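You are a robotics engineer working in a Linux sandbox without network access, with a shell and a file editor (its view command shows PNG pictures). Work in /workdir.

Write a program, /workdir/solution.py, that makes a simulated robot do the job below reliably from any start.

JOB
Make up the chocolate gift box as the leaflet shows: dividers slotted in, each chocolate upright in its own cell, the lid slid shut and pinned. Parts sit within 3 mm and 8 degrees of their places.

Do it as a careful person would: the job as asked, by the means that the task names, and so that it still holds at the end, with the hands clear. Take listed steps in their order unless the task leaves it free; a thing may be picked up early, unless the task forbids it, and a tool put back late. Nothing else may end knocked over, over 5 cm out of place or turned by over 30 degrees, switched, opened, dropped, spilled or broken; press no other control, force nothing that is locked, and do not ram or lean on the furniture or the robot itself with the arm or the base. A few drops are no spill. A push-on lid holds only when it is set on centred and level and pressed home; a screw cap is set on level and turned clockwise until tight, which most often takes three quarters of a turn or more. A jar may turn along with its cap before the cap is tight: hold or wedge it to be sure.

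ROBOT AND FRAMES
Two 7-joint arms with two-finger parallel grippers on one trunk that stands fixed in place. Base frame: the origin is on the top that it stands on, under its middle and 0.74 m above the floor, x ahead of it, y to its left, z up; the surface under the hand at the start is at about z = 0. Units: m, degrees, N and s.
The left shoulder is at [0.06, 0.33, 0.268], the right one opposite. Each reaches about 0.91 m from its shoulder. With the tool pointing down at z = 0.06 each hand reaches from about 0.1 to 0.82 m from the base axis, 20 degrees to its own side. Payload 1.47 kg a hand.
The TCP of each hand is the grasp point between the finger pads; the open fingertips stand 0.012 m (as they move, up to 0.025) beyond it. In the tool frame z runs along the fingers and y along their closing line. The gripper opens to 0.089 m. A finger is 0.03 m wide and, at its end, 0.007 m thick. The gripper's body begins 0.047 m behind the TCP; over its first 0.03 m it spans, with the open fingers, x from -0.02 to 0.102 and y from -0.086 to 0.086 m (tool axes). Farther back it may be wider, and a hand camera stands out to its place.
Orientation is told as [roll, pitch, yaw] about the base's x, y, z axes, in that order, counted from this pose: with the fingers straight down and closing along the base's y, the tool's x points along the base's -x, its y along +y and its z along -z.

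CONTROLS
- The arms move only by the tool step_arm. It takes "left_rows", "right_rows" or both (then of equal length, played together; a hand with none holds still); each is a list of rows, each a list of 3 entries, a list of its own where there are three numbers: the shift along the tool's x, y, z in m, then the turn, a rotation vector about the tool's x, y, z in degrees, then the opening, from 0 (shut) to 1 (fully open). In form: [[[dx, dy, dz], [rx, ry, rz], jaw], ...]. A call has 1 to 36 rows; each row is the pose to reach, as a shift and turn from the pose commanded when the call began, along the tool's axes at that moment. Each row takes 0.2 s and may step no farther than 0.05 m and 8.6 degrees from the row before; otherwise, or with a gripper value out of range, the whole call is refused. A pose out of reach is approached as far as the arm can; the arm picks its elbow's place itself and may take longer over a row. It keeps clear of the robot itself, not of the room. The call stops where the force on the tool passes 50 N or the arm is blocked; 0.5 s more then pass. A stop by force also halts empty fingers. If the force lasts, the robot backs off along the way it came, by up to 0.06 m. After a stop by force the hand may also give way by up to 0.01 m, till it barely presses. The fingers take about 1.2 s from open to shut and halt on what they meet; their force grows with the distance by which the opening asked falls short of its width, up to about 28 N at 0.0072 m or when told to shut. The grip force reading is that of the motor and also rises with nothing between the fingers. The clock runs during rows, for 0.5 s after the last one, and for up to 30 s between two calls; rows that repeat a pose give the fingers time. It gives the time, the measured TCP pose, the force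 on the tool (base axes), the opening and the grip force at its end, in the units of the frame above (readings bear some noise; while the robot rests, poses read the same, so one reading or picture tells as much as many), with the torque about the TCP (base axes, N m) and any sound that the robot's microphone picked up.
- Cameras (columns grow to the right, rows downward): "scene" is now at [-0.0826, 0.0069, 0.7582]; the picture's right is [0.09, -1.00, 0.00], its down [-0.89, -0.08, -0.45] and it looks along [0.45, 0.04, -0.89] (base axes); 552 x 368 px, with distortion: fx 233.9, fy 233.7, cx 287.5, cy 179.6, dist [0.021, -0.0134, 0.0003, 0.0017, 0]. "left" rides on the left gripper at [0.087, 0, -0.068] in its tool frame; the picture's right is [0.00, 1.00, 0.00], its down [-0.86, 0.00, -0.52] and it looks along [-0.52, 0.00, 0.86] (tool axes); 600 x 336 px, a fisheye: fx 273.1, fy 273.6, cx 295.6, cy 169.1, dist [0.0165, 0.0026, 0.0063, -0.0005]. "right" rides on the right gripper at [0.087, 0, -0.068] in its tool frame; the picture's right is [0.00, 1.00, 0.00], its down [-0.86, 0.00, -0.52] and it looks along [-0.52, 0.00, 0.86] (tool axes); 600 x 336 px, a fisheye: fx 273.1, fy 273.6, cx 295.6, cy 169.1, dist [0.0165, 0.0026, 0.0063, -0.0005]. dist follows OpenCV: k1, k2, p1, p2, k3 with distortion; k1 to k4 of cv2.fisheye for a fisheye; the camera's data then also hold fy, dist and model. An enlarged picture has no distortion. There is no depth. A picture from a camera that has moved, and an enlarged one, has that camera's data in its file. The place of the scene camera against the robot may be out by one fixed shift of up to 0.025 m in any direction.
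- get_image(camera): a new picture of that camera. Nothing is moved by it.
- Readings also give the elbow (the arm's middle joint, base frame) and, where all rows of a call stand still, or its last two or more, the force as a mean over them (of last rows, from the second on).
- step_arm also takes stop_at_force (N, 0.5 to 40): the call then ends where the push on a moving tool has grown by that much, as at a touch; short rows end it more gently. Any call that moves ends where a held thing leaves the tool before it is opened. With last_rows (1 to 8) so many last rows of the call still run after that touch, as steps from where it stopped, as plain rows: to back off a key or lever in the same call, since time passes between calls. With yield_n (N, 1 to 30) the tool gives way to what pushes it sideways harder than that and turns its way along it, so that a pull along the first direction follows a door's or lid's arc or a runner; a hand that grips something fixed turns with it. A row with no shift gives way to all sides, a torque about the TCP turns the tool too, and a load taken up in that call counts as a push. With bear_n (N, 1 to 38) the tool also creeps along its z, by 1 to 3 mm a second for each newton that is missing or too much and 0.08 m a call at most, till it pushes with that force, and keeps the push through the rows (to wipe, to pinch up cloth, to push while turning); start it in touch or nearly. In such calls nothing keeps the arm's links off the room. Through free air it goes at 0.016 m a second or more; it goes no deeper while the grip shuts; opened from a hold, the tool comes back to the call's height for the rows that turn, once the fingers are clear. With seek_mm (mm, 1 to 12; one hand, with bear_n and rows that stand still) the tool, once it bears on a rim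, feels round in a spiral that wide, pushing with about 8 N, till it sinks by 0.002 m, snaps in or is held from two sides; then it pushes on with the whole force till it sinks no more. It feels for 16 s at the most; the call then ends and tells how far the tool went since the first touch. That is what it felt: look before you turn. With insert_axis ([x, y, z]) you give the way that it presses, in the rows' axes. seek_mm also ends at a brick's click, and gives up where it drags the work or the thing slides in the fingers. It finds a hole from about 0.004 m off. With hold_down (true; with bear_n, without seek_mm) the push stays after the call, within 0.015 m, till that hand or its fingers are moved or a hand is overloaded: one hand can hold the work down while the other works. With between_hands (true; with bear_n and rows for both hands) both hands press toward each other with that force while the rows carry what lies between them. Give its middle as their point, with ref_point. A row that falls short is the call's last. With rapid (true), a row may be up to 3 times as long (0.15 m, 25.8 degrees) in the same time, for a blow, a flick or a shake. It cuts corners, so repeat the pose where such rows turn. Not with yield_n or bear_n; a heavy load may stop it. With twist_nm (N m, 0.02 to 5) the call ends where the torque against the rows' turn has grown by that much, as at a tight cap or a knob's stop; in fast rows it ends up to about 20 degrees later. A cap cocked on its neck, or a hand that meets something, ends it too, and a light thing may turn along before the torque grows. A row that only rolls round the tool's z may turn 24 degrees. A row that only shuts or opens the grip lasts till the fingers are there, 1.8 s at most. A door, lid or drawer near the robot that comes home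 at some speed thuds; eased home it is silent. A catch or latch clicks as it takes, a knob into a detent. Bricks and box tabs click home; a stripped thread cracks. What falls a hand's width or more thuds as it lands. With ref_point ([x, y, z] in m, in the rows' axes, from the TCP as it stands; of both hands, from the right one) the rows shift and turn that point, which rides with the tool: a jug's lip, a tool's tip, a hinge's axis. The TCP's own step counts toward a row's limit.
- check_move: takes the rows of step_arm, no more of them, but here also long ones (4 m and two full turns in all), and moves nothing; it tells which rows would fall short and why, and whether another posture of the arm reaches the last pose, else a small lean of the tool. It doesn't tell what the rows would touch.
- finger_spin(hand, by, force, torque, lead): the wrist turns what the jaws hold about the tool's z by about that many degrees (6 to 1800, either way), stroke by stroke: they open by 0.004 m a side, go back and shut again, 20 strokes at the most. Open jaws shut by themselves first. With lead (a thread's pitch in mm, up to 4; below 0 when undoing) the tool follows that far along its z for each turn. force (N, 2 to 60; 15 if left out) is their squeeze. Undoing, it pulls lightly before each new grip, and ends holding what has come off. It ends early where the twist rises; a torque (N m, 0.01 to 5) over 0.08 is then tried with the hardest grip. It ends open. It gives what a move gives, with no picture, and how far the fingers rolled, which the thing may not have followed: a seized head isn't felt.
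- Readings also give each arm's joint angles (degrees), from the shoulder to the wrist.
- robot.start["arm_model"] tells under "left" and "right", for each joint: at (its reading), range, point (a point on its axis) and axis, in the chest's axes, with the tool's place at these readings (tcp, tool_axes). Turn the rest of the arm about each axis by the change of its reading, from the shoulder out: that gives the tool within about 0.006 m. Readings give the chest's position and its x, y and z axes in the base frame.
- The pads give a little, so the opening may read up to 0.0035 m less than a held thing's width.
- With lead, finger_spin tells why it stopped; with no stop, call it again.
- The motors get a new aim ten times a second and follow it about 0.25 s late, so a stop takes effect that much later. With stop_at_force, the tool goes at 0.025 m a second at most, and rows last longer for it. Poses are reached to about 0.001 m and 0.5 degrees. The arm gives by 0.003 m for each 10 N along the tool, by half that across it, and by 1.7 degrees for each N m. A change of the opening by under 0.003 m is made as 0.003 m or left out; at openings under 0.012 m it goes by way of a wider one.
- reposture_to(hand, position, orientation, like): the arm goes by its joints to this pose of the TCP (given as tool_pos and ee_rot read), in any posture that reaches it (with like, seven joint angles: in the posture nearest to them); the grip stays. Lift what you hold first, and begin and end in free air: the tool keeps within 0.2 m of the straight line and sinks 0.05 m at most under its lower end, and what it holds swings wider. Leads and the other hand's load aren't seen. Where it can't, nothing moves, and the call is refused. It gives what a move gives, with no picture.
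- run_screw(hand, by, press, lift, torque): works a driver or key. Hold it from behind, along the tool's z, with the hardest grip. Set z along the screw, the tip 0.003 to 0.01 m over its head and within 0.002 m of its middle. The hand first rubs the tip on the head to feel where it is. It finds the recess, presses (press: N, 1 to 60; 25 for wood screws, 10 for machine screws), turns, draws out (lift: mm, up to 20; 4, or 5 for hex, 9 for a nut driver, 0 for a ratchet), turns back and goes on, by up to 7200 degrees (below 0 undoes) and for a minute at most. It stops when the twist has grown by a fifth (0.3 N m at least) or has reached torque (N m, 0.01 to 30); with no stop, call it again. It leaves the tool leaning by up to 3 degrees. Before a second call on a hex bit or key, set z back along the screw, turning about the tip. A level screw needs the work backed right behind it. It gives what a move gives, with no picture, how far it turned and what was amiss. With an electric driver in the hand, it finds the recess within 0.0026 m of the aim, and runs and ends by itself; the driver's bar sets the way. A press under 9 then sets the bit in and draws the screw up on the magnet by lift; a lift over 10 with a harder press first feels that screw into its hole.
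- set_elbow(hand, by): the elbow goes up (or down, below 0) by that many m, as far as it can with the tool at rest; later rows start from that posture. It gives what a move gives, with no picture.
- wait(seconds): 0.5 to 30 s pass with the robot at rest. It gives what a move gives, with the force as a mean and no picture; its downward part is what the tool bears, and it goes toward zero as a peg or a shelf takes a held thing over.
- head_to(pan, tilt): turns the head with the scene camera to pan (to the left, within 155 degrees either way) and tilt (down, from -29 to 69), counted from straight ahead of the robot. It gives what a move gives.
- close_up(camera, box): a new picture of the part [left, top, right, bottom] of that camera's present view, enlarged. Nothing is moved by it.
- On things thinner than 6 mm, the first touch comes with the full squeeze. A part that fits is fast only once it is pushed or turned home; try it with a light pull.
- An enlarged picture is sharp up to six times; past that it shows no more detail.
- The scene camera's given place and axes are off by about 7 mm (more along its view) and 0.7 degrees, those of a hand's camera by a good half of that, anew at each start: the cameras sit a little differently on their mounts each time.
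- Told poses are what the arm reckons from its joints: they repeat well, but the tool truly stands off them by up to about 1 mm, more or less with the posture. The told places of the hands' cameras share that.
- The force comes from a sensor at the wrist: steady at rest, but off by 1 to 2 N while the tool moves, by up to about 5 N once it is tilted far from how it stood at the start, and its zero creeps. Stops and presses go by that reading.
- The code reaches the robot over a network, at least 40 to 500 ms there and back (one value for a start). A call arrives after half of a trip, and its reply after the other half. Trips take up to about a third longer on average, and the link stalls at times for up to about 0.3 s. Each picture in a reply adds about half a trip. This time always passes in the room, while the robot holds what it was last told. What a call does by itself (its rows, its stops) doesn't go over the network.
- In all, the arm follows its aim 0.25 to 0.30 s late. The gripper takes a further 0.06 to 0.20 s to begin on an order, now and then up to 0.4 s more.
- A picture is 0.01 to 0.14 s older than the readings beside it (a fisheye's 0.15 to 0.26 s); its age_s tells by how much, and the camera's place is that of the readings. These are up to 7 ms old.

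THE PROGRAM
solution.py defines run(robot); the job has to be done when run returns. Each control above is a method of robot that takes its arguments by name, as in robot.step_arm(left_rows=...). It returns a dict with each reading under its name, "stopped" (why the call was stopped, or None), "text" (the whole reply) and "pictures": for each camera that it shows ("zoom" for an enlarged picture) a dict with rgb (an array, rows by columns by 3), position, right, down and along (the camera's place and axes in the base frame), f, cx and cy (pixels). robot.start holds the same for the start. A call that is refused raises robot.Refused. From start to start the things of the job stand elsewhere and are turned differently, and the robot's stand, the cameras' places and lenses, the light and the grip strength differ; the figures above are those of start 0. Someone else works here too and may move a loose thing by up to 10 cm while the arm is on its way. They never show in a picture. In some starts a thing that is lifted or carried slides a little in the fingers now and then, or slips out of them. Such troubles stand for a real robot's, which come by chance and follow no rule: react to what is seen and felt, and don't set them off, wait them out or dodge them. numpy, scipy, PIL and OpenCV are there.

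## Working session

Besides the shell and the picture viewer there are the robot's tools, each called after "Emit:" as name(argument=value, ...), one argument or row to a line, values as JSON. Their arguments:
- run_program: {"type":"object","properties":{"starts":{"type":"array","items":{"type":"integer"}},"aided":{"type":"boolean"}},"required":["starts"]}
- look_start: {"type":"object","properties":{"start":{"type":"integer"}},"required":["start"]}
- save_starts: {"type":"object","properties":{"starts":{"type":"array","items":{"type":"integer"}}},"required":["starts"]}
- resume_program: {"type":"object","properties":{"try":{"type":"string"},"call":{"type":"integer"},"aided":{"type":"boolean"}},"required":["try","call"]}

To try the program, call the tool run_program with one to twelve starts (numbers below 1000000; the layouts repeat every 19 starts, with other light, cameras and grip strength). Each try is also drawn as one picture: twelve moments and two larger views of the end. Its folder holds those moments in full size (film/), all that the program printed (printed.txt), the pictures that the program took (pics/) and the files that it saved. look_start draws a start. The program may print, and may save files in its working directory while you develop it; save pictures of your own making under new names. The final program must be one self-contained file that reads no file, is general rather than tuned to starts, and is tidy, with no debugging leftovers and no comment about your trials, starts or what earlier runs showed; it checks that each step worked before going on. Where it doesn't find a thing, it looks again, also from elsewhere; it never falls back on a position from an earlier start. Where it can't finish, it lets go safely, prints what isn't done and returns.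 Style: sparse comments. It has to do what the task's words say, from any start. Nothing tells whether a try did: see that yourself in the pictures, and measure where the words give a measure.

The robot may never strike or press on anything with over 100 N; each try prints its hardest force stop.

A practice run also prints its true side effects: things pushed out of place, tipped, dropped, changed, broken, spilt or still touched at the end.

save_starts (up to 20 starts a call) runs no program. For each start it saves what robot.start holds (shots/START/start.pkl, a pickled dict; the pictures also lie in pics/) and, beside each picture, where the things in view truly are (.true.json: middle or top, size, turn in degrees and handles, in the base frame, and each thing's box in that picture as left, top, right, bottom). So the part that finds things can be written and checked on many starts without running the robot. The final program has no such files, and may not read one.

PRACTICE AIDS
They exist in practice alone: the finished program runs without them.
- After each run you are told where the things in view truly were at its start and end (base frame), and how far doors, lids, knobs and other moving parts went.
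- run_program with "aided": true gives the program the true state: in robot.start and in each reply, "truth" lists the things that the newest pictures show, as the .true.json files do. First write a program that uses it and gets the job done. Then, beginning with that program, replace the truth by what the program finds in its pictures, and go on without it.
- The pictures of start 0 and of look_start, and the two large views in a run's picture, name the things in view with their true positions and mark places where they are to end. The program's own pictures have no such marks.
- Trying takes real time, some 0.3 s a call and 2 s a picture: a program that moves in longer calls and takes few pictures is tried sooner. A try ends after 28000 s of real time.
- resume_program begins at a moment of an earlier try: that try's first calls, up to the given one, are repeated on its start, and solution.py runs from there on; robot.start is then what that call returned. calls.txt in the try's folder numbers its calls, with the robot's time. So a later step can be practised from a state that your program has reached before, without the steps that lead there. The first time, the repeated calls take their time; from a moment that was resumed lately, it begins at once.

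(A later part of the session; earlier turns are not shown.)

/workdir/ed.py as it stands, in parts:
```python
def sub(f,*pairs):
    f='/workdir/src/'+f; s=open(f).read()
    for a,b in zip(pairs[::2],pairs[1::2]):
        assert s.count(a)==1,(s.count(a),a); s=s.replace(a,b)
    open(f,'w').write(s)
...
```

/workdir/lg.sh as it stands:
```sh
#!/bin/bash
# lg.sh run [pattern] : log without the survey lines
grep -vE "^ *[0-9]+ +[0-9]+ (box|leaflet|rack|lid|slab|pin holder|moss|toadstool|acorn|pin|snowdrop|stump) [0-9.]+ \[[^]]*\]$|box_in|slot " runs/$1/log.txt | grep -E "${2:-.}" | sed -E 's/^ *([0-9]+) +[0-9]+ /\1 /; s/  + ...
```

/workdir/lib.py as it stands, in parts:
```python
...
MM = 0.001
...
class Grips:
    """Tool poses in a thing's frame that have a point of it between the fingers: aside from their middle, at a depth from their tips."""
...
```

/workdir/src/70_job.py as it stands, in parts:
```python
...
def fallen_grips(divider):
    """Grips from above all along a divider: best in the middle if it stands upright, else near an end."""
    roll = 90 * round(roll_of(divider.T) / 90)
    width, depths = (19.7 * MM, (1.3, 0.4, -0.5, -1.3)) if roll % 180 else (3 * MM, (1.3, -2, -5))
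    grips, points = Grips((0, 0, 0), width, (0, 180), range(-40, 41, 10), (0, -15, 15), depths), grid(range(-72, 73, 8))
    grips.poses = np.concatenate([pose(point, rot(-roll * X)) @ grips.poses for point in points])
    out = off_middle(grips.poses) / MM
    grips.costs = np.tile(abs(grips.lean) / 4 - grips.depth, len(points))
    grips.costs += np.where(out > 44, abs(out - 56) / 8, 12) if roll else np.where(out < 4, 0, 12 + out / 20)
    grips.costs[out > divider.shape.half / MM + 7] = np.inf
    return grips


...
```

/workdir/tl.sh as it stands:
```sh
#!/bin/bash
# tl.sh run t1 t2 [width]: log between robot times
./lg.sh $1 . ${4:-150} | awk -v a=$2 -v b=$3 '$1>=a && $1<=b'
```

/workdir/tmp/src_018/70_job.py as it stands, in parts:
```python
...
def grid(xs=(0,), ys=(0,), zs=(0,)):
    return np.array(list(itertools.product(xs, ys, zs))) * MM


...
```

Emit:
run_program(
  starts=[220,232,200,201,202,203,204,205],
  aided=true,
)

```text
start 220: the program ran to its end; ended at 369 s after 190 calls; force stops 0; side effects: none; picture: runs/039_start220/film.png
truly, at the start (base frame, m): wooden chocolate box middle [0.278, -0.129, 0.023], turned -98.0 degrees; long divider middle [0.143, -0.546, 0.019], turned -68.0 degrees; long divider middle [0.182, -0.53, 0.019], turned -68.0 degrees; short divider middle [0.221, -0.514, 0.019], turned -68.0 degrees; short divider middle [0.259, -0.498, 0.019], turned -68.0 degrees; moss chocolate middle [0.238, 0.313, 0.013], turned 18.0 degrees; toadstool chocolate middle [0.348, 0.054, 0.014], turned 21.0 degrees; stump chocolate middle [0.271, 0.132, 0.024], turned 100.0 degrees; snowdrop chocolate middle [0.126, 0.178, 0.014], turned 135.0 degrees; acorn chocolate middle [0.101, -0.092, 0.015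], turned -31.0 degrees; moss chocolate middle [0.141, -0.174, 0.013], turned -169.0 degrees; toadstool chocolate middle [0.318, -0.033, 0.013], turned -4.0 degrees; stump chocolate middle [0.363, 0.198, 0.012], turned -167.0 degrees; snowdrop chocolate middle [0.191, 0.15, 0.026], turned 27.0 degrees; sliding lid middle [0.242, -0.328, 0.009], turned -97.0 degrees; toadstool lock pin middle [0.324, 0.358, 0.006], turned -151.0 degrees
truly, at the end (base frame, m): wooden chocolate box middle [0.278, -0.129, 0.023], turned -98.0 degrees; long divider middle [0.3, -0.132, 0.015], turned -98.0 degrees; long divider middle [0.257, -0.126, 0.015], turned -98.0 degrees; short divider middle [0.275, -0.153, 0.015], turned 172.0 degrees; short divider middle [0.282, -0.106, 0.015], turned -8.0 degrees; moss chocolate middle [0.238, 0.313, 0.013], turned 18.0 degrees; toadstool chocolate middle [0.348, 0.054, 0.014], turned 21.0 degrees; stump chocolate middle [0.271, 0.132, 0.024], turned 100.0 degrees; snowdrop chocolate middle [0.126, 0.178, 0.014], turned 135.0 degrees; acorn chocolate middle [0.101, -0.092, 0.015], turned -31.0 degrees; moss chocolate middle [0.141, -0.174, 0.013], turned -169.0 degrees; toadstool chocolate middle [0.318, -0.033, 0.013], turned -4.0 degrees; stump chocolate middle [0.363, 0.198, 0.012], turned -167.0 degrees; snowdrop chocolate middle [0.191, 0.15, 0.026], turned 27.0 degrees; sliding lid middle [0.242, -0.328, 0.009], turned -97.0 degrees; toadstool lock pin middle [0.324, 0.358, 0.006], turned -151.0 degrees

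start 232: the program ran to its end; ended at 373 s after 185 calls; force stops 0; side effects: none; picture: runs/039_start232/film.png
truly, at the start (base frame, m): wooden chocolate box middle [0.185, -0.104, 0.023], turned -88.0 degrees; long divider middle [0.116, -0.513, 0.019], turned -103.0 degrees; long divider middle [0.157, -0.522, 0.019], turned -103.0 degrees; short divider middle [0.198, -0.532, 0.019], turned -103.0 degrees; short divider middle [0.239, -0.541, 0.019], turned -103.0 degrees; moss chocolate middle [0.257, 0.198, 0.013], turned 136.0 degrees; toadstool chocolate middle [0.06, -0.08, 0.014], turned -132.0 degrees; stump chocolate middle [0.305, -0.023, 0.012], turned -11.0 degrees; snowdrop chocolate middle [0.32, 0.05, 0.011], turned -46.0 degrees; acorn chocolate middle [0.077, 0.046, 0.013], turned -85.0 degrees; moss chocolate middle [0.206, 0.153, 0.025], turned 111.0 degrees; toadstool chocolate middle [0.082, 0.095, 0.013], turned -83.0 degrees; stump chocolate middle [0.116, 0.237, 0.012], turned 151.0 degrees; snowdrop chocolate middle [0.068, -0.204, 0.014], turned 30.0 degrees; sliding lid middle [0.228, -0.306, 0.009], turned -89.0 degrees; toadstool lock pin middle [0.016, 0.189, 0.006], turned -143.0 degrees
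truly, at the end (base frame, m): wooden chocolate box middle [0.205, -0.097, 0.023], turned -84.0 degrees; long divider middle [0.116, -0.513, 0.019], turned -103.0 degrees; long divider middle [0.157, -0.522, 0.019], turned -103.0 degrees; short divider middle [0.198, -0.532, 0.019], turned -103.0 degrees; short divider middle [0.239, -0.541, 0.019], turned -103.0 degrees; moss chocolate middle [0.257, 0.198, 0.013], turned 136.0 degrees; toadstool chocolate middle [0.06, -0.08, 0.014], turned -132.0 degrees; stump chocolate middle [0.305, -0.023, 0.012], turned -11.0 degrees; snowdrop chocolate middle [0.32, 0.05, 0.011], turned -46.0 degrees; acorn chocolate middle [0.077, 0.046, 0.013], turned -85.0 degrees; moss chocolate middle [0.206, 0.153, 0.025], turned 111.0 degrees; toadstool chocolate middle [0.082, 0.095, 0.013], turned -83.0 degrees; stump chocolate middle [0.116, 0.237, 0.012], turned 151.0 degrees; snowdrop chocolate middle [0.068, -0.204, 0.014], turned 30.0 degrees; sliding lid middle [0.205, -0.1, 0.046], turned -84.0 degrees; toadstool lock pin middle [0.213, -0.172, 0.051], turned -164.0 degrees

start 200: the program ran to its end; ended at 959 s after 503 calls; force stops 0; side effects: none; picture: runs/039_start200/film.png
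truly, at the start (base frame, m): wooden chocolate box middle [0.348, -0.026, 0.023], turned -90.0 degrees; long divider middle [0.343, -0.468, 0.019], turned -61.0 degrees; long divider middle [0.379, -0.448, 0.019], turned -61.0 degrees; short divider middle [0.416, -0.428, 0.019], turned -61.0 degrees; short divider middle [0.453, -0.407, 0.019], turned -61.0 degrees; moss chocolate middle [0.46, 0.122, 0.013], turned 139.0 degrees; toadstool chocolate middle [0.422, 0.327, 0.014], turned 117.0 degrees; stump chocolate middle [0.453, -0.025, 0.012], turned 4.0 degrees; snowdrop chocolate middle [0.488, 0.23, 0.014], turned -77.0 degrees; acorn chocolate middle [0.285, 0.383, 0.015], turned -127.0 degrees; moss chocolate middle [0.466, 0.027, 0.013], turned -29.0 degrees; toadstool chocolate middle [0.405, 0.068, 0.013], turned -175.0 degrees; stump chocolate middle [0.357, 0.267, 0.024], turned -54.0 degrees; snowdrop chocolate middle [0.221, 0.266, 0.014], turned -78.0 degrees; sliding lid middle [0.397, -0.244, 0.009], turned -87.0 degrees; toadstool lock pin middle [0.211, -0.033, 0.006], turned -145.0 degrees
truly, at the end (base frame, m): wooden chocolate box middle [0.348, -0.026, 0.023], turned -90.0 degrees; long divider middle [0.37, -0.026, 0.015], turned -90.0 degrees; long divider middle [0.326, -0.026, 0.015], turned -90.0 degrees; short divider middle [0.348, -0.049, 0.015], turned 0.0 degrees; short divider middle [0.349, -0.003, 0.015], turned 0.0 degrees; moss chocolate middle [0.46, 0.122, 0.013], turned 139.0 degrees; toadstool chocolate middle [0.422, 0.327, 0.014], turned 117.0 degrees; stump chocolate middle [0.453, -0.025, 0.012], turned 4.0 degrees; snowdrop chocolate middle [0.488, 0.23, 0.014], turned -77.0 degrees; acorn chocolate middle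 [0.285, 0.383, 0.015], turned -127.0 degrees; moss chocolate middle [0.466, 0.027, 0.013], turned -29.0 degrees; toadstool chocolate middle [0.405, 0.069, 0.013], turned -175.0 degrees; stump chocolate middle [0.357, 0.267, 0.024], turned -54.0 degrees; snowdrop chocolate middle [0.221, 0.266, 0.014], turned -78.0 degrees; sliding lid middle [0.397, -0.244, 0.009], turned -87.0 degrees; toadstool lock pin middle [0.211, -0.033, 0.006], turned -145.0 degrees

start 201: the program ran to its end; ended at 875 s after 444 calls; force stops 0; side effects: none; picture: runs/039_start201/film.png
truly, at the start (base frame, m): wooden chocolate box middle [0.278, -0.129, 0.023], turned -98.0 degrees; long divider middle [0.143, -0.546, 0.019], turned -68.0 degrees; long divider middle [0.182, -0.53, 0.019], turned -68.0 degrees; short divider middle [0.221, -0.514, 0.019], turned -68.0 degrees; short divider middle [0.259, -0.498, 0.019], turned -68.0 degrees; moss chocolate middle [0.238, 0.313, 0.013], turned 18.0 degrees; toadstool chocolate middle [0.348, 0.054, 0.014], turned 21.0 degrees; stump chocolate middle [0.271, 0.132, 0.024], turned 100.0 degrees; snowdrop chocolate middle [0.126, 0.178, 0.014], turned 135.0 degrees; acorn chocolate middle [0.101, -0.092, 0.015], turned -31.0 degrees; moss chocolate middle [0.141, -0.174, 0.013], turned -169.0 degrees; toadstool chocolate middle [0.318, -0.033, 0.013], turned -4.0 degrees; stump chocolate middle [0.363, 0.198, 0.012], turned -167.0 degrees; snowdrop chocolate middle [0.191, 0.15, 0.026], turned 27.0 degrees; sliding lid middle [0.242, -0.328, 0.009], turned -97.0 degrees; toadstool lock pin middle [0.324, 0.358, 0.006], turned -151.0 degrees
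truly, at the end (base frame, m): wooden chocolate box middle [0.278, -0.13, 0.023], turned -98.0 degrees; long divider middle [0.3, -0.133, 0.015], turned 82.0 degrees; long divider middle [0.256, -0.127, 0.015], turned -98.0 degrees; short divider middle [0.275, -0.153, 0.015], turned 172.0 degrees; short divider middle [0.281, -0.107, 0.015], turned -8.0 degrees; moss chocolate middle [0.238, 0.313, 0.013], turned 18.0 degrees; toadstool chocolate middle [0.348, 0.054, 0.014], turned 21.0 degrees; stump chocolate middle [0.271, 0.132, 0.024], turned 100.0 degrees; snowdrop chocolate middle [0.126, 0.178, 0.014], turned 135.0 degrees; acorn chocolate middle [0.101, -0.092, 0.015], turned -31.0 degrees; moss chocolate middle [0.141, -0.174, 0.013], turned -169.0 degrees; toadstool chocolate middle [0.318, -0.033, 0.013], turned -4.0 degrees; stump chocolate middle [0.363, 0.198, 0.012], turned -167.0 degrees; snowdrop chocolate middle [0.191, 0.15, 0.026], turned 27.0 degrees; sliding lid middle [0.242, -0.328, 0.009], turned -97.0 degrees; toadstool lock pin middle [0.324, 0.358, 0.006], turned -151.0 degrees

start 202: the program ran to its end; ended at 888 s after 449 calls; force stops 0; side effects: none; picture: runs/039_start202/film.png
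truly, at the start (base frame, m): wooden chocolate box middle [0.354, -0.027, 0.023], turned -88.0 degrees; long divider middle [0.186, -0.402, 0.019], turned -82.0 degrees; long divider middle [0.228, -0.396, 0.019], turned -82.0 degrees; short divider middle [0.269, -0.391, 0.019], turned -82.0 degrees; short divider middle [0.311, -0.385, 0.019], turned -82.0 degrees; moss chocolate middle [0.282, 0.355, 0.013], turned -87.0 degrees; toadstool chocolate middle [0.296, 0.187, 0.026], turned -1.0 degrees; stump chocolate middle [0.384, 0.103, 0.024], turned -117.0 degrees; snowdrop chocolate middle [0.478, -0.111, 0.014], turned -161.0 degrees; acorn chocolate middle [0.476, 0.266, 0.015], turned 175.0 degrees; moss chocolate middle [0.238, 0.001, 0.013], turned -61.0 degrees; toadstool chocolate middle [0.359, 0.268, 0.026], turned -96.0 degrees; stump chocolate middle [0.237, 0.198, 0.012], turned 105.0 degrees; snowdrop chocolate middle [0.458, 0.178, 0.014], turned 91.0 degrees; sliding lid middle [0.346, -0.209, 0.009], turned -93.0 degrees; toadstool lock pin middle [0.435, 0.343, 0.006], turned -38.0 degrees
truly, at the end (base frame, m): wooden chocolate box middle [0.354, -0.028, 0.023], turned -89.0 degrees; long divider middle [0.376, -0.028, 0.015], turned -89.0 degrees; long divider middle [0.332, -0.028, 0.015], turned -89.0 degrees; short divider middle [0.355, -0.052, 0.015], turned 1.0 degrees; short divider middle [0.354, -0.004, 0.015], turned 1.0 degrees; moss chocolate middle [0.282, 0.355, 0.013], turned -87.0 degrees; toadstool chocolate middle [0.296, 0.187, 0.026], turned -1.0 degrees; stump chocolate middle [0.384, 0.103, 0.024], turned -117.0 degrees; snowdrop chocolate middle [0.478, -0.111, 0.014], turned -161.0 degrees; acorn chocolate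 middle [0.476, 0.266, 0.015], turned 175.0 degrees; moss chocolate middle [0.238, 0.001, 0.013], turned -61.0 degrees; toadstool chocolate middle [0.359, 0.268, 0.026], turned -96.0 degrees; stump chocolate middle [0.237, 0.198, 0.012], turned 105.0 degrees; snowdrop chocolate middle [0.458, 0.178, 0.014], turned 91.0 degrees; sliding lid middle [0.346, -0.209, 0.009], turned -93.0 degrees; toadstool lock pin middle [0.435, 0.343, 0.006], turned -38.0 degrees

start 203: the program ran to its end; ended at 1159 s after 584 calls; force stops 0; side effects: none; picture: runs/039_start203/film.png
truly, at the start (base frame, m): wooden chocolate box middle [0.301, -0.231, 0.023], turned -90.0 degrees; long divider middle [0.295, -0.599, 0.019], turned -101.0 degrees; long divider middle [0.337, -0.607, 0.019], turned -101.0 degrees; short divider middle [0.378, -0.615, 0.019], turned -101.0 degrees; short divider middle [0.419, -0.623, 0.019], turned -101.0 degrees; moss chocolate middle [0.214, 0.049, 0.025], turned 9.0 degrees; toadstool chocolate middle [0.35, 0.19, 0.014], turned 10.0 degrees; stump chocolate middle [0.418, -0.103, 0.012], turned -91.0 degrees; snowdrop chocolate middle [0.169, -0.311, 0.014], turned 77.0 degrees; acorn chocolate middle [0.144, -0.243, 0.015], turned -50.0 degrees; moss chocolate middle [0.417, 0.129, 0.013], turned -6.0 degrees; toadstool chocolate middle [0.209, 0.139, 0.014], turned -46.0 degrees; stump chocolate middle [0.418, 0.0, 0.012], turned -105.0 degrees; snowdrop chocolate middle [0.368, 0.036, 0.026], turned -171.0 degrees; sliding lid middle [0.316, -0.423, 0.009], turned -99.0 degrees; toadstool lock pin middle [0.267, 0.194, 0.006], turned 49.0 degrees
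truly, at the end (base frame, m): wooden chocolate box middle [0.301, -0.232, 0.023], turned -90.0 degrees; long divider middle [0.323, -0.232, 0.015], turned 90.0 degrees; long divider middle [0.28, -0.232, 0.015], turned 90.0 degrees; short divider middle [0.301, -0.208, 0.015], turned 0.0 degrees; short divider middle [0.301, -0.255, 0.015], turned 0.0 degrees; moss chocolate middle [0.214, 0.049, 0.025], turned 9.0 degrees; toadstool chocolate middle [0.35, 0.19, 0.014], turned 10.0 degrees; stump chocolate middle [0.418, -0.103, 0.012], turned -91.0 degrees; snowdrop chocolate middle [0.169, -0.311, 0.014], turned 77.0 degrees; acorn chocolate middle [0.144, -0.243, 0.015], turned -50.0 degrees; moss chocolate middle [0.417, 0.129, 0.013], turned -6.0 degrees; toadstool chocolate middle [0.209, 0.139, 0.014], turned -46.0 degrees; stump chocolate middle [0.418, 0.0, 0.012], turned -105.0 degrees; snowdrop chocolate middle [0.368, 0.036, 0.026], turned -171.0 degrees; sliding lid middle [0.316, -0.423, 0.009], turned -99.0 degrees; toadstool lock pin middle [0.267, 0.194, 0.006], turned 49.0 degrees

start 204: the program ran to its end; ended at 725 s after 383 calls; force stops 0; side effects: none; picture: runs/039_start204/film.png
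truly, at the start (base frame, m): wooden chocolate box middle [0.347, 0.057, 0.023], turned -91.0 degrees; long divider middle [0.325, -0.32, 0.019], turned -110.0 degrees; long divider middle [0.364, -0.334, 0.019], turned -110.0 degrees; short divider middle [0.404, -0.348, 0.019], turned -110.0 degrees; short divider middle [0.443, -0.362, 0.019], turned -110.0 degrees; moss chocolate middle [0.309, 0.425, 0.014], turned 93.0 degrees; toadstool chocolate middle [0.469, 0.052, 0.014], turned 30.0 degrees; stump chocolate middle [0.264, 0.403, 0.012], turned 1.0 degrees; snowdrop chocolate middle [0.474, 0.166, 0.014], turned 179.0 degrees; acorn chocolate middle [0.312, 0.212, 0.027], turned -135.0 degrees; moss chocolate middle [0.462, 0.249, 0.013], turned -86.0 degrees; toadstool chocolate middle [0.37, 0.507, 0.014], turned 141.0 degrees; stump chocolate middle [0.231, 0.1, 0.012], turned -175.0 degrees; snowdrop chocolate middle [0.229, 0.233, 0.011], turned 41.0 degrees; sliding lid middle [0.392, -0.13, 0.009], turned -78.0 degrees; toadstool lock pin middle [0.185, 0.39, 0.006], turned 16.0 degrees
truly, at the end (base frame, m): wooden chocolate box middle [0.347, 0.057, 0.023], turned -91.0 degrees; long divider middle [0.369, 0.056, 0.015], turned 89.0 degrees; long divider middle [0.325, 0.057, 0.015], turned -91.0 degrees; short divider middle [0.347, 0.034, 0.015], turned -1.0 degrees; short divider middle [0.348, 0.08, 0.015], turned -1.0 degrees; moss chocolate middle [0.31, 0.424, 0.014], turned 93.0 degrees; toadstool chocolate middle [0.469, 0.052, 0.014], turned 30.0 degrees; stump chocolate middle [0.264, 0.403, 0.012], turned 1.0 degrees; snowdrop chocolate middle [0.474, 0.166, 0.014], turned 179.0 degrees; acorn chocolate middle [0.312, 0.212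, 0.027], turned -135.0 degrees; moss chocolate middle [0.462, 0.249, 0.013], turned -86.0 degrees; toadstool chocolate middle [0.37, 0.507, 0.014], turned 141.0 degrees; stump chocolate middle [0.231, 0.1, 0.012], turned -175.0 degrees; snowdrop chocolate middle [0.229, 0.233, 0.011], turned 41.0 degrees; sliding lid middle [0.392, -0.13, 0.009], turned -78.0 degrees; toadstool lock pin middle [0.185, 0.39, 0.006], turned 16.0 degrees

start 205: the program ran to its end; ended at 934 s after 420 calls; force stops 0; side effects: none; picture: runs/039_start205/film.png
truly, at the start (base frame, m): wooden chocolate box middle [0.344, -0.032, 0.023], turned -83.0 degrees; long divider middle [0.259, -0.417, 0.019], turned -93.0 degrees; long divider middle [0.301, -0.419, 0.019], turned -93.0 degrees; short divider middle [0.343, -0.421, 0.019], turned -93.0 degrees; short divider middle [0.385, -0.423, 0.019], turned -93.0 degrees; moss chocolate middle [0.36, 0.244, 0.025], turned -72.0 degrees; toadstool chocolate middle [0.398, 0.4, 0.014], turned 151.0 degrees; stump chocolate middle [0.2, 0.1, 0.012], turned 8.0 degrees; snowdrop chocolate middle [0.344, 0.409, 0.014], turned 40.0 degrees; acorn chocolate middle [0.225, -0.082, 0.015], turned 92.0 degrees; moss chocolate middle [0.203, 0.284, 0.013], turned 157.0 degrees; toadstool chocolate middle [0.473, 0.055, 0.014], turned 9.0 degrees; stump chocolate middle [0.416, 0.149, 0.017], turned 138.0 degrees; snowdrop chocolate middle [0.19, 0.028, 0.014], turned -157.0 degrees; sliding lid middle [0.392, -0.223, 0.009], turned -94.0 degrees; toadstool lock pin middle [0.554, 0.317, 0.006], turned -4.0 degrees
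truly, at the end (base frame, m): wooden chocolate box middle [0.344, -0.032, 0.023], turned -83.0 degrees; long divider middle [0.366, -0.029, 0.015], turned 97.0 degrees; long divider middle [0.322, -0.035, 0.015], turned 97.0 degrees; short divider middle [0.347, -0.056, 0.015], turned 7.0 degrees; short divider middle [0.342, -0.009, 0.015], turned -173.0 degrees; moss chocolate middle [0.36, 0.244, 0.025], turned -72.0 degrees; toadstool chocolate middle [0.398, 0.4, 0.014], turned 151.0 degrees; stump chocolate middle [0.2, 0.1, 0.012], turned 8.0 degrees; snowdrop chocolate middle [0.344, 0.409, 0.014], turned 40.0 degrees; acorn chocolate middle [0.225, -0.082, 0.015], turned 92.0 degrees; moss chocolate middle [0.203, 0.284, 0.013], turned 157.0 degrees; toadstool chocolate middle [0.473, 0.055, 0.014], turned 9.0 degrees; stump chocolate middle [0.416, 0.149, 0.017], turned 138.0 degrees; snowdrop chocolate middle [0.19, 0.028, 0.014], turned -157.0 degrees; sliding lid middle [0.392, -0.223, 0.009], turned -94.0 degrees; toadstool lock pin middle [0.554, 0.317, 0.006], turned -4.0 degrees
```

```bash
cd /workdir; for r in runs/039_*; do echo "== $r"; ./lg.sh ${r#runs/} 'SETBACK|CRASH| end |STROKE|DRAW|FALLEN' 100; done
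```

```text
== runs/039_start200
167 SETBACK DROPPED. 
259 FALLEN [ 316.53 -472.41 9.72] roll -0 share 0.76
277 SETBACK the long divider has to be taken anew where there is more room. 
369 FALLEN [ 259.6 -540.24 9.49] roll 0 share 0.83
473 SETBACK DROPPED. 
559 FALLEN [ 367.89 -443.41 17.42] roll 90 share 0.90
701 SETBACK DROPPED. 
786 FALLEN [ 474.29 -337.98 1.5 ] roll -92 share 0.81
959 end done 4
== runs/039_start201
166 SETBACK DROPPED. 
260 FALLEN [ 113.56 -565.35 1.67] roll 91 share 0.88
413 SETBACK DROPPED. 
501 FALLEN [ 177.53 -535.02 25.78] roll -0 share 0.81
614 SETBACK DROPPED. 
697 FALLEN [ 269.52 -491.07 17.64] roll -90 share 0.94
875 end done 4
== runs/039_start202
172 SETBACK DROPPED. 
267 FALLEN [ 191.47 -399.57 26.28] roll -0 share 0.77
379 SETBACK DROPPED. 
471 FALLEN [ 207.33 -400.1 17.53] roll -91 share 0.82
607 SETBACK DROPPED. 
698 FALLEN [ 378.6 -367.47 0.97] roll -90 share 0.90
888 end done 4
== runs/039_start203
179 SETBACK DROPPED. 
273 FALLEN [ 260.1 -592.02 1.4 ] roll 90 share 0.90
424 SETBACK DROPPED. 
518 FALLEN [ 304.82 -609.22 17.39] roll 90 share 0.93
659 SETBACK DROPPED. 
748 FALLEN [ 391.09 -609.06 17.49] roll 90 share 0.90
766 SETBACK the fingers missed the short divider. 
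842 FALLEN [ 391.49 -609.34 17.18] roll -91 share 0.83
860 SETBACK the fingers missed the short divider. 
935 SETBACK the fingers met something beside the short divider. 
1072 FALLEN [ 392.44 -609.39 17.35] roll -90 share 0.91
1159 end done 4
== runs/039_start204
182 SETBACK DROPPED. 
270 FALLEN [ 332.33 -324.68 17.36] roll 90 share 0.90
405 SETBACK DROPPED. 
479 FALLEN [ 342.25 -335.17 26.01] roll 0 share 0.86
580 SETBACK the short divider slipped out of the fingers. 
725 end done 4
== runs/039_start205
193 SETBACK DROPPED. 
296 FALLEN [ 270.5 -408.22 25.48] roll -0 share 0.81
420 SETBACK DROPPED. 
517 FALLEN [ 311.16 -414.23 25.79] roll 0 share 0.80
639 SETBACK DROPPED. 
737 FALLEN [ 436.26 -437.39 1.53] roll 90 share 0.90
933 end done 4
== runs/039_start220
369 end done 4
== runs/039_start232
373 end done 2
```

```bash
cd /workdir && ./tl.sh 039_start203 745 1000 | cut -c1-150 | grep -vE "refit|CHECK|rel " | head -50; ./tl.sh 039_start204 565 650 | cut -c1-150 | head -20
```

```text
748 stray [0.77, 0.76, 0.9, 0.78]
748 FALLEN [ 391.09 -609.06 17.49] roll 90 share 0.90
748 true-est short divider [-0.09 0.06 0.51] tilt 90 90 dyaw 0.1
755 approach short divider right 180.0 40.0 -15.0 -0.5 cost 12.7
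764 grasp short divider 0.0197 0.007 0.0 [ 0.1 0.6 -0.3]
766 SETBACK the fingers missed the short divider. 
766 STEP short divider [-23.5 0. ] 
825 stray [0.58, 0.61, 0.69, 0.63]
842 stray [0.72, 0.82, 0.72, 0.83]
842 FALLEN [ 391.49 -609.34 17.18] roll -91 share 0.83
842 true-est short divider [-0.49 0.34 0.82] tilt 90 90 dyaw -0.5
850 approach short divider right 0.0 40.0 -15.0 -1.3 cost 13.5
858 grasp short divider 0.0197 0.0067 0.0 [-0.3 0.4 0.2]
860 SETBACK the fingers missed the short divider. 
860 STEP short divider [-23.5 0. ] 
931 approach short divider right 180.0 0.0 0.0 1.3 cost -1.3
935 stop step_arm 469 stopped in row 10 (right hand): touch
935 SETBACK the fingers met something beside the short divider. 
935 STEP short divider [-23.5 0. ] 
566 refit rack [-0.25 -0.34 0.22 -0.02 -0.02 0.19] 0.94
572 approach short divider right 0.0 0.0 0.0 1.3 cost -1.3
572 refit short divider [ 0.02 -0.16 0. 0.03 0. 0.02] 0.94
578 grasp short divider 0.003 0.0027 21.5 [ 0.3 -0.1 -0.1]
580 stop step_arm 297 stopped in row 4 (right hand): the held thing left the tool
580 SETBACK the short divider slipped out of the fingers. 
580 STEP short divider [-23.5 0. ] 
623 refit box [-0.09 -0.08 -0.09 -0.05 0.01 0.03] 0.9
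623 refit short divider [ 0.36 -0.31 0.36 -0.58 -0.01 0.01] 0.18
630 refit rack [ 0.04 0.18 0.19 0.01 -0.01 0.17] 0.94
635 approach short divider right 180.0 0.0 0.0 1.3 cost -1.3
635 refit short divider [-0.47 -0.63 0. -0.01 -0. -0.18] 0.91
641 grasp short divider 0.003 0.0027 21.6 [0.6 0.1 0. ]
646 refit short divider [-0.4 -0.49 0.25 -0.05 -0.17 0.04] 0.97
646 refit box [-0.04 -0.21 0.17 0.14 -0.01 -0.06] 0.95
646 true-est short divider [-0.24 -0.11 0.29] tilt 1 0 dyaw -0.2
646 rel [-0.63 -0.35 64.73 0.23 -0.41 0.03]
648 refit short divider [ 0.11 0.03 0.12 -0.04 -0.09 0.08] 0.97
648 refit box [ 0.05 0.1 -0.1 -0. -0.01 0.01] 0.94
648 true-est short divider [-0.16 -0.75 -0.3 ] tilt 0 0 dyaw -0.3
```

```bash
cd /workdir && cat > tmp/e.py <<'EOF'
import sys; sys.path.insert(0,'/workdir')
from ed import *
sub('70_job.py',
'''    grips, points = Grips((0, 0, 0), width, (0, 180), range(-40, 41, 10), (0, -15, 15), depths), grid(range(-72, 73, 8))
''','''    grips = Grips((0, 0, 0), width, (0, 180), range(-40, 41, 10), (0, -15, 15), depths)
    points = np.linspace(-X, X, 19) * (divider.shape.half - 3 * MM)
''')
EOF
python3 tmp/e.py; cat off.py | head -60; cat tmp/sv.py; tail -30 tmp/sv_new.txt
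```

```text
from lib import *
import pickle,glob,time,sys
from truth import truth
np.set_printoptions(precision=2,suppress=True,linewidth=180)
class FH:
    def __init__(s): s.mount=np.eye(4); s.white=None; s.q=None; s.E=np.eye(4)
    def error(s,q): return s.E
def load(f,h):
    p,tool,tr=pickle.load(open(f,'rb'))[:3]; h.T=pose(*tool); h.opening=p.get('opening',.0888); v=View(h,p); v.rgb=p['rgb']; v.name=f.split('/')[-1][:-4]; v.truth=tr; return v
def draw(v,items,out=None):
    im=v.rgb[:,:,::-1].copy()
    for T,sh in items:
        P=apply(T,sh.points); P=P[v.sees(P,[(a,b.blocks) for a,b in items])]
        for p in v.project(P): cv2.circle(im,tuple(np.round(p*16).astype(int)),10,(0,255,0),-1,cv2.LINE_AA,4)
    cv2.imwrite(out or f'/workdir/tmp/fit_{v.name}.png',im)
def mm(T): return offset(np.eye(4),T)*[1e3,1e3,1e3,1,1,1]
import lib
def note(*a): print(*a)
lib.note=note; lib.mm=mm
HANDS={}
def loadv(f,own=True):
    d=pickle.load(open(f,'rb')); h=FH() if own else HANDS.setdefault((f.rsplit('/',1)[0],d['side']),FH())
    h.T=d['tool']; h.opening=d['opening']; h.mount=d['mount']; h.table_tint=d['tint']; h.side=d['side']; T=d['told']; h.q=d.get('q'); h.E=d['T']@inv(T@h.mount) if 'T' in d else np.eye(4)
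    rgb=cv2.imdecode(d['jpg'],1)[:,:,::-1]
    v=View(h,dict(rgb=rgb,position=T[:3,3],right=T[:3,0],down=T[:3,1],along=T[:3,2],f=d['f'],cx=d['centre'][0],cy=d['centre'][1]))
    v.tool=h.T; v.opening=h.opening; v.extra=d.get('extra'); v.pads=d.get('pads',np.eye(4)); v.rgb=rgb; v.name=f.split('/')[-1][:-4]; v.truth=d['truth']; v.tag=d['tag']; v.call=d['call']; v.file=f; return v
class Fake:
    class Refused(Exception): pass
    def __init__(s,n): s.start=pickle.load(open(f'/workdir/shots/{n}/start.pkl','rb'))
def world(run,first,last,n):
    """a Job with the room as the saved survey views first..last show it"""
    j=Job(Fake(n)); vs=[loadv(f'runs/{run}/v{k:03d}.pkl') for k in (1,3)]
    (_,j.room.low[1]),j.room.high=table_extent(vs,j.room)
    j.views=[loadv(f'runs/{run}/v{k:03d}.pkl') for k in range(first,last+1)]
    o=lib.note; lib.note=lambda *a:0; j.take_stock(); lib.note=o
    for h in j.hands: h.q=j.parking(h); h.T=h.aim=h.chain.forward(h.q)[0][0]
    return j
def tags(run,word):
    return [int(f[-7:-4]) for f in sorted(glob.glob(f'runs/{run}/v*.pkl')) if word in pickle.load(open(f,'rb'))['tag']]
def dry(j):
    """makes the job's hands move without a robot"""
    for h in j.hands:
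        def swing(goal,q,splits=3,h=h): h.q=q; h.T=h.aim=goal
        def move(*goals,h=h,**k):
            for g in goals:
                for T in between(h.aim,g,.02):
                    q,ok=h.chain.solve(T,h.q); h.q=q[0]; h.T=h.aim=T
        h.swing=swing; h.move=move; h.rest=lambda *a:0; h.can_reach=lambda g:True
        def jaws(gap,dwell=1,h=h): h.gap=h.opening=gap
        h.jaws=jaws
    return j
def first_world(run):
    t=tags(run,'overview'); return dry(world(run,t[0],t[3],int(run.split('start')[1])%19))
RUNS=['026_start%d'%s for s in (38,39,40,60,42,43,45,46,47,48,49,52)]+['021_start%d'%s for s in (6,12,13,15,16,17,18)]
KINDS={k.name:k for k in vars(lib).values() if isinstance(k,Kind)}
def layout(n):
    th,low,high=pickle.load(open('/workdir/tmp/worlds.pkl','rb'))[n]
    j=dry(Job(Fake(n))); j.room.low,j.room.high=low,high; j.room.things=[Thing(KINDS[a],T) for a,T in th]; j.box=j.room.things[0]
    if j.box.T[1,0]>0: j.box.T=j.box.T@flat_pose(0,0,180)
    for h in j.hands: h.q=j.parking(h); h.T=h.aim=h.chain.tool_at(h.q)
# survey regression: python3 tmp/sv.py libfile part
import sys,importlib.util
spec=importlib.util.spec_from_file_location('lib',sys.argv[1]); lib=importlib.util.module_from_spec(spec); sys.modules['lib']=lib; spec.loader.exec_module(lib)
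from off import *
import os
if not os.path.exists('tmp/surveys.pkl'):
    S=[]
    for r in sorted(glob.glob('runs/03[1245]_*')):
        t=tags(r[5:],'overview'); S+=[(r[5:],t[i:i+4]) for i in range(0,len(t)-3,4) if t[i+3]==t[i]+3]
    pickle.dump(S,open('tmp/surveys.pkl','wb'))
S=pickle.load(open('tmp/surveys.pkl','rb')); print(len(S))
first=lambda run:min(ks[0] for r,ks in S if r==run)
for run,ks in S:
    if ks[0]==first(run) and not run.startswith('034'): continue
    j=world(run,ks[0],ks[3],int(run.split('start')[1])%19)
    tr={}
    for v in j.views:
        for u in v.truth:
            if ('chocolate' in u['name'] and 'box' not in u['name']) or 'lock pin' in u['name']: tr[u['name'],tuple(np.round(u['centre'],2))]=u
    tr=[u for u in tr.values() if abs(apply(inv(j.box.T),u['centre'])[:2]).max()>.08]
    out=[]; found=j.room.all(*SMALL)
    for u in tr:
        c=[t for t in found if norm((t.T[:3,3]-u['centre'])[:2])<.03]
        if not c: out.append('MISS '+u['name'][:9])
        elif not any(t.kind.name in u['name'] for t in c): out.append(f"KIND {u['name'][:9]}>{c[0].kind.name}")
    for t in found:
        if all(norm((t.T[:3,3]-u['centre'])[:2])>.03 for u in tr): out.append(f'false {t.kind.name[:4]}({t.T[0,3]*1e3:.0f},{t.T[1,3]*1e3:.0f})')
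    if out: print(run.replace('start',''),ks[0],*out,flush=True)
139
031_117 38 false snow(451,-148) false snow(503,-240) false snow(469,-176) false snow(485,-206)
031_117 75 false snow(298,-336)
031_117 162 false snow(297,-328)
031_117 203 false snow(299,-326)
031_118 51 KIND toadstool>snowdrop KIND acorn cho>stump false snow(237,-445)
031_136 23 false snow(429,-193) false snow(405,-73) false snow(423,-163) false snow(417,-133) false snow(411,-103)
031_136 96 false snow(298,-337)
031_87 56 MISS acorn cho
032_178 41 false snow(456,-266) false snow(384,-182) false snow(406,-208) false snow(426,-234)
032_182 70 MISS acorn cho
032_183 45 MISS snowdrop  false snow(430,-329) false snow(490,-233) false snow(472,-261) false snow(454,-291)
032_185 8 MISS toadstool
032_185 12 MISS moss choc false stum(96,23)
032_185 17 KIND stump cho>snowdrop false snow(619,311)
032_185 21 MISS toadstool
032_185 25 MISS moss choc false stum(96,23)
032_185 30 false snow(611,309) false snow(581,307)
032_185 34 MISS toadstool
032_188 129 false snow(215,558) false snow(277,560) false snow(245,560) false snow(251,524) false snow(189,490)
032_188 146 false snow(210,556) false snow(184,488)
034_204 61 MISS toadstool
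034_216 4 KIND toadstool>acorn
035_0 36 MISS stump cho
035_19 51 MISS stump cho
```

```bash
cd /workdir && cat src/30_vision.py; grep -nE "STEP|SETBACK|TWICE|^ *[0-9]+ +[0-9]+ (moss|toadstool|acorn|pin|snowdrop|stump) " runs/038_start228/log.txt | cut -c1-70 | sed -n '1,200p' | awk '{$1="";print}' | tr '\n' ';' | cut -c1-3500
```

```text
# ---------------------------------------------------------------- pictures

TABLE_TINT = np.array([-0.09, -0.12])


def sample(image, pixels):
    return cv2.remap(image, pixels.astype(np.float32), None, cv2.INTER_LINEAR, borderMode=cv2.BORDER_REPLICATE)


def raw_tones(image):
    red, green, blue = np.moveaxis(image, -1, 0)
    return np.stack([red - green, green - blue, green], -1)


def table_tint(views):
    """The tint of the table, the bluest large surface, as one camera shows it."""
    tones = np.concatenate([raw_tones(view.image[::4, ::4]).reshape(-1, 3) for view in views])
    tints = tones[tones[:, 2] > np.percentile(tones[:, 2], 20), :2]
    low, high = np.percentile(tints.sum(1), (10, 45))
    return np.median(tints[(tints.sum(1) > low) & (tints.sum(1) < high)], 0)


def coloured(tones, colours):
    values = heading(tones), norm(tones[..., :2]), tones[..., 2]
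    return np.any([np.all([(v >= low) & (v <= high) for v, (low, high) in zip(values, COLOURS[name])], 0)
                   for name in colours.split()], 0)


def with_grain(grain, directions):
    angle = 2 * np.radians(heading(directions))
    return grain[..., 0] * np.cos(angle) + grain[..., 1] * np.sin(angle)


def screens_of(things):
    return [(thing.T, thing.shape.blocks) for thing in things]


class View:
    """An enlarged picture from a hand's camera."""

    def __init__(self, hand, picture):
        self.hand, self.q = hand, hand.q
        fingers = hand_blocks(hand.opening) + [[-MM], [MM]]
        self.screens = [(hand.T, fingers[fingers[:, 0, 0] < 0.05])]
        self.told = camera_pose(picture)
        self.f, self.centre = picture["f"], np.array([picture["cx"], picture["cy"]])
        self.image = cv2.GaussianBlur(np.log(np.asarray(picture["rgb"], np.float32) + 4), (0, 0), 0.8)
        self.size = np.array(self.image.shape[1::-1])
        self.locate()

    def locate(self):
        self.T = self.hand.error(self.q) @ self.told @ self.hand.mount
        return self.T

    @property
    def eye(self):
        return self.T[:3, 3]

    def project(self, points):
        local = apply(inv(self.T), points)
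        return local[..., :2] / np.maximum(local[..., 2:], MM) * self.f + self.centre

    def rays(self, pixels):
        flat = (pixels - self.centre) / self.f
        return unit(np.concatenate([flat, np.ones_like(flat[..., :1])], -1) @ self.T[:3, :3].T)

    def tones(self):
        """Red and yellow tint and lightness of each pixel; not a number where the hand is in the way."""
        tones = raw_tones(self.image)
        tones[..., :2] += TABLE_TINT - self.hand.table_tint
        tones[(self.image.max(2) > math.log(253)) & (self.image.min(2) > math.log(225)), :2] = 0
        grid = np.stack(np.meshgrid(*[np.arange(2, n, 5.0) for n in self.size]), -1)
        seen = self.sees(self.eye + 0.2 * self.rays(grid.reshape(-1, 2))).reshape(grid.shape[:2])
        seen = cv2.resize(cv2.erode(np.uint8(seen), None), self.size, interpolation=cv2.INTER_NEAREST) > 0
        tones[~seen] = np.nan
        table = coloured(tones, "table")
        tones[..., 2] -= np.median(tones[table if table.mean() > 0.1 else seen, 2])
        return tones

    def sees(self, points, screens=()):
        """Which points are in the picture and not behind the hand or one of the screens (pose and blocks)."""
        pixels = self.project(points)
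        seen = ((pixels > 4) & (pixels < self.size - 5)).all(1)
        for T, blocks in [*self.screens, *screens]:
            seen[seen] = ~blocked(apply(inv(T), points[seen]), apply(inv(T), self.eye), blocks)
        return seen

    def shows(self, colours, points):
        return coloured(sample(self.tones, self.project(points)[None])[0], colours)

    def covered(self, things, margin):
        """The pixels that these things take up."""
        mask = np.zeros(self.image.shape[:2], np.uint8)
        for thing in things:
            width = max(1, round(2 * margin * self.f / norm(thing.T[:3, 3] - self.eye)))
            for hull in thing.shape.hulls:
                corners = np.minimum(apply(thing.T, hull), (np.inf, np.inf, 0.8 * self.eye[2]))
                if (apply(inv(self.T), corners)[:, 2] > 0.01).all():
                    outline = cv2.convexHull(np.int32(self.project(corners)))
                    cv2.polylines(cv2.fillConvexPoly(mask, outline, 1), [outline], True, 1, width)
        return mask > 0

    def grain(self):
        """The edge at each pixel, as a vector of at most unit length at twice its angle."""
        down, right = np.gradient(self.image, axis=(0, 1))
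        edge = ((right + 1j * down) ** 2).sum(2)
        return -np.dstack([edge.real, edge.imag]) / (abs(edge)[..., None] + 0.025 ** 2)

    def nearest_edges(self, points, directions, reach):
        """For points on a model's edges: the planes of sight through the picture's edges nearby, in the camera's axes."""
        pixels = self.project(points)
        along = unit(self.project(points + 0.1 * MM * directions) - pixels)
        across = along[:, ::-1] * [-1, 1]
        radius = np.maximum(2, reach * self.f / norm(points - self.eye))[:, None]
        steps = np.arange(-math.ceil(radius.max()) - 2, radius.max() + 2.5, 0.5)
        line = pixels[:, None] + steps[:, None] * across[:, None]
        profile = np.mean([sample(self.image, line + k * along[:, None]) for k in (-2, 0, 2)], 0)
        slope, steps = norm(profile[:, 2:] - profile[:, :-2]), steps[2:-2]
        before, here, after = slope[:, :-2], slope[:, 1:-1], slope[:, 2:]
        peak = (here >= before) & (here >= after) & (here > 0.03) & (abs(steps) <= radius)
        score = peak * np.minimum(here, 0.12) * np.exp(-(steps / radius) ** 2)
        at = np.arange(len(points)), score.argmax(1)
        fine = (before[at] - after[at]) / np.minimum(before[at] - 2 * here[at] + after[at], -1e-6)
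        found = pixels + (steps[at[1]] + np.clip(fine / 4, -0.5, 0.5))[:, None] * across
        return unit(np.cross(self.rays(found), self.rays(found + along))) @ self.T[:3, :3], score[at] > 0


def fit_edges(views, shape, T, spread, reach=3 * MM, screens=()):
    """The pose near T that lays the shape's edges on those of the pictures, and the share of them that is found.

    spread is the doubt in T along and about its axes.
    """
    x = np.zeros(6)

    def placed(x):
        return nudged(T, x * spread)

    def misses(x):
        P = placed(x)
        return np.concatenate([(apply(inv(view.T) @ P, points) * normals).sum(1) for view, points, normals in matches])

    for reach in np.geomspace(reach, 0.5 * MM, 7):
        P, matches, expected = placed(x), [], 0
        for view in views:
            points, directions = shape.edges(apply(inv(P), view.eye))
            seen = view.sees(apply(P, points), screens)
            if seen.any():
                normals, found = view.nearest_edges(apply(P, points[seen]), directions[seen] @ P[:3, :3].T, reach)
                matches.append((view, points[seen][found], normals[found]))
                expected += seen.sum()
        if not matches:
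            return T, 0.0
        miss = misses(x)
        J = np.array([misses(x + 1e-3 * step) - miss for step in np.eye(len(x))]).T / 1e-3
        for _ in range(4):
            weight = 1 / (1 + (3 * miss / reach) ** 2) / (0.5 * MM) ** 2
            x = x - np.linalg.solve(J.T @ (J * weight[:, None]) + np.eye(len(x)), J.T @ (weight * miss) + x)
            miss = misses(x)
    return placed(x), float(np.sum(abs(miss) < 0.4 * MM) / expected)


class Mosaic:
    """A level plane at height z as it looks from above, pieced together from pictures."""

    def __init__(self, views, z, low, high, cell, without=()):
        self.cell = cell
        self.points = np.stack(np.meshgrid(*map(np.arange, low[:2], high[:2], [cell] * 2), [z], indexing="ij"), -1)[:, :, 0]
        self.tones = np.full(self.points.shape, np.nan, np.float32)
        least = np.full(self.points.shape[:2], np.inf)
        for view in views:
            tones = np.where(view.covered(without, 4 * MM)[..., None], np.nan, view.tones)
            tones = sample(tones, view.project(self.points))
            coarseness = norm(self.points - view.eye) / view.f
            better = (coarseness < least) & np.isfinite(tones[..., 0])
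            self.tones[better], least[better] = tones[better], coarseness[better]

    def erase(self, middle, radius):
        self.tones[norm((self.points - middle)[..., :2]) < radius] = np.nan

    def best_match(self, patches, yaws=(0,)):
        """The level pose at which the patches fit best, and how well (1 for a perfect patch)."""
        half = math.ceil(max(norm(abs(corners).max(0) + rim) for _, corners, rim, *_ in patches) / self.cell)
        around = np.moveaxis(np.mgrid[-half:half + 1, -half:half + 1], 0, -1) * self.cell
        masks = {colours: np.float32(coloured(self.tones, colours)) for colours, *_ in patches}

        def area(local, low, high):
            return np.clip(np.minimum(local - low, high - local) / self.cell + 0.5, 0, 1).prod(-1)

        best = None, -np.inf
        for yaw in yaws:
            local = around @ rot(yaw * Z)[:2, :2]
            kernels = dict.fromkeys(masks, 0)
            for colours, (low, high), rim, weight, band in patches:
                whole = area(local, low, high)
                inside, ring = whole - area(local, low + band, high - band), area(local, low - rim, high + rim) - whole
                kernels[colours] += weight * (inside / inside.sum() - ring / max(ring.sum(), 1))
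            score = sum(cv2.filter2D(masks[name], -1, kernels[name], borderType=cv2.BORDER_CONSTANT) for name in masks)
            if score.max() > best[1]:
                best = flat_pose(*self.points.reshape(-1, 3)[score.argmax(), :2], yaw), score.max()
        return best
 0 0 STEP long divider [ 0. 22.]; 37 60 pin holder 0.86 [350.08 428.25 0. ]; 37 62 moss 0.9 [476. 227.]; 37 62 moss 0.9 [370. 497.]; 37 63 toadstool 0.89 [432. 287.]; 37 64 toadstool 0.87 [260. 185.]; 37 65 acorn 0.69 [408. 433.]; 37 66 pin 0.45 [120. 179.]; 37 68 snowdrop 0.87 [212. -73.]; 37 68 stump 0.85 [190. 133.]; 37 69 snowdrop 0.79 [230. 77.]; 37 70 stump 0.64 [294. 451.]; 88 181 pin holder 0.86 [347.17 429.34 0. ]; 88 181 moss 0.9 [366. 497.]; 88 182 moss 0.89 [474. 229.]; 88 182 toadstool 0.89 [430. 287.]; 88 183 toadstool 0.87 [258. 187.]; 88 183 acorn 0.68 [406. 433.]; 88 184 pin 0.45 [116. 183.]; 88 186 snowdrop 0.87 [212. -73.]; 88 187 stump 0.84 [182. 133.]; 88 188 snowdrop 0.74 [226. 75.]; 88 189 stump 0.64 [292. 453.]; 143 283 pin holder 0.86 [347.17 429.34 0. ]; 143 284 moss 0.9 [366. 497.]; 143 285 moss 0.89 [474. 229.]; 143 285 toadstool 0.89 [430. 287.]; 143 285 toadstool 0.87 [258. 187.]; 143 286 acorn 0.68 [406. 433.]; 143 286 pin 0.45 [116. 183.]; 143 287 snowdrop 0.88 [226. 79.]; 143 287 snowdrop 0.87 [214. -69.]; 143 288 stump 0.84 [182. 133.]; 143 288 stump 0.64 [292. 453.]; 215 351 STEP long divider [ 0. -22.]; 275 414 STEP short divider [-23.5 0. ]; 330 467 STEP short divider [23.5 0. ]; 385 524 STEP toadstool [-47. 44.]; 418 546 SETBACK the toadstool slipped out of the fingers.; 418 546 STEP toadstool [-47. 44.]; 447 570 pin holder 0.85 [347.58 430.17 0. ]; 447 570 toadstool 0.92 [258. 187.]; 447 570 moss 0.91 [366. 499.]; 447 570 moss 0.9 [474. 229.]; 447 570 toadstool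 0.87 [424. 181.]; 447 571 acorn 0.69 [406. 435.]; 447 571 pin 0.45 [116. 183.]; 447 571 snowdrop 0.9 [216. -69.]; 447 571 stump 0.9 [290. 453.]; 447 572 snowdrop 0.78 [228. 75.]; 479 597 LOOK TWICE {'stump': -1}; 479 603 pin holder 0.85 [347.17 429.34 0. ]; 479 603 moss 0.9 [366. 497.]; 479 604 moss 0.86 [474. 229.]; 479 604 toadstool 0.82 [256. 187.]; 479 604 toadstool 0.82 [426. 179.]; 479 604 acorn 0.74 [406. 435.]; 479 604 pin 0.45 [116. 183.]; 479 605 snowdrop 0.91 [228. 79.]; 479 605 snowdrop 0.87 [218. -71.]; 479 605 stump 0.85 [290. 455.]; 592 727 STEP snowdrop [47. 44.]; 643 775 STEP stump [ 0. 44.]; 691 824 STEP snowdrop [-47. 0.]; 746 873 STEP moss [47. 0.]; 799 921 STEP acorn [0. 0.]; 849 973 STEP moss [-47. -44.]; 900 1027 STEP stump [ 47. -44.]; 900 1027 SETBACK no stump is to be seen.; 900 1027 STEP stump [ 47. -44.]; 928 1061 pin holder 0.84 [346.34 428.66 0. ]; 928 1061 toadstool 0.87 [424. 177.]; 928 1062 pin 0.46 [116. 183.]; 928 1063 stump 0.9 [184. 133.]; 1145 STEP toadstool [ 0. -44.]; 1246 STEP short divider [-23.5 0. ] again; 1269 STEP short divider [23.5 0. ] again; 1288 STEP long divider [ 0. 22.] again; 1306 STEP long divider [ 0. -22.] again; 1322 STEP toadstool [-47. 44.] again; 1335 STEP snowdrop [47. 44.] again; 1355 STEP moss [-47. -44.] again; 1372 STEP stump [ 47. -44.] again; 1386 STEP snowdrop [-47. 0.] again; 1400 STEP moss [47. 0.] again; 1417 STEP stump [ 0. 44.] again; 1437 STEP toadstool [ 0. -44.] again; 1452 STEP acorn [0. 0.] again; 1468 STEP lid [0. 0.]; 1521 SETBACK the lid sticks in its grooves.; 1521 STEP lid [0. 0.]; 1559 pin holder 0.86 [347.17 429.34 0. ]; 1559 pin 0.46 [115. 183.]; 1652 STEP pin [74.3 0. ]; 1687 pin left 21.1 [-0.5 0.4 0.9]; 1692 pin left 0.0 [-0.1 0.7 0.5];
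```

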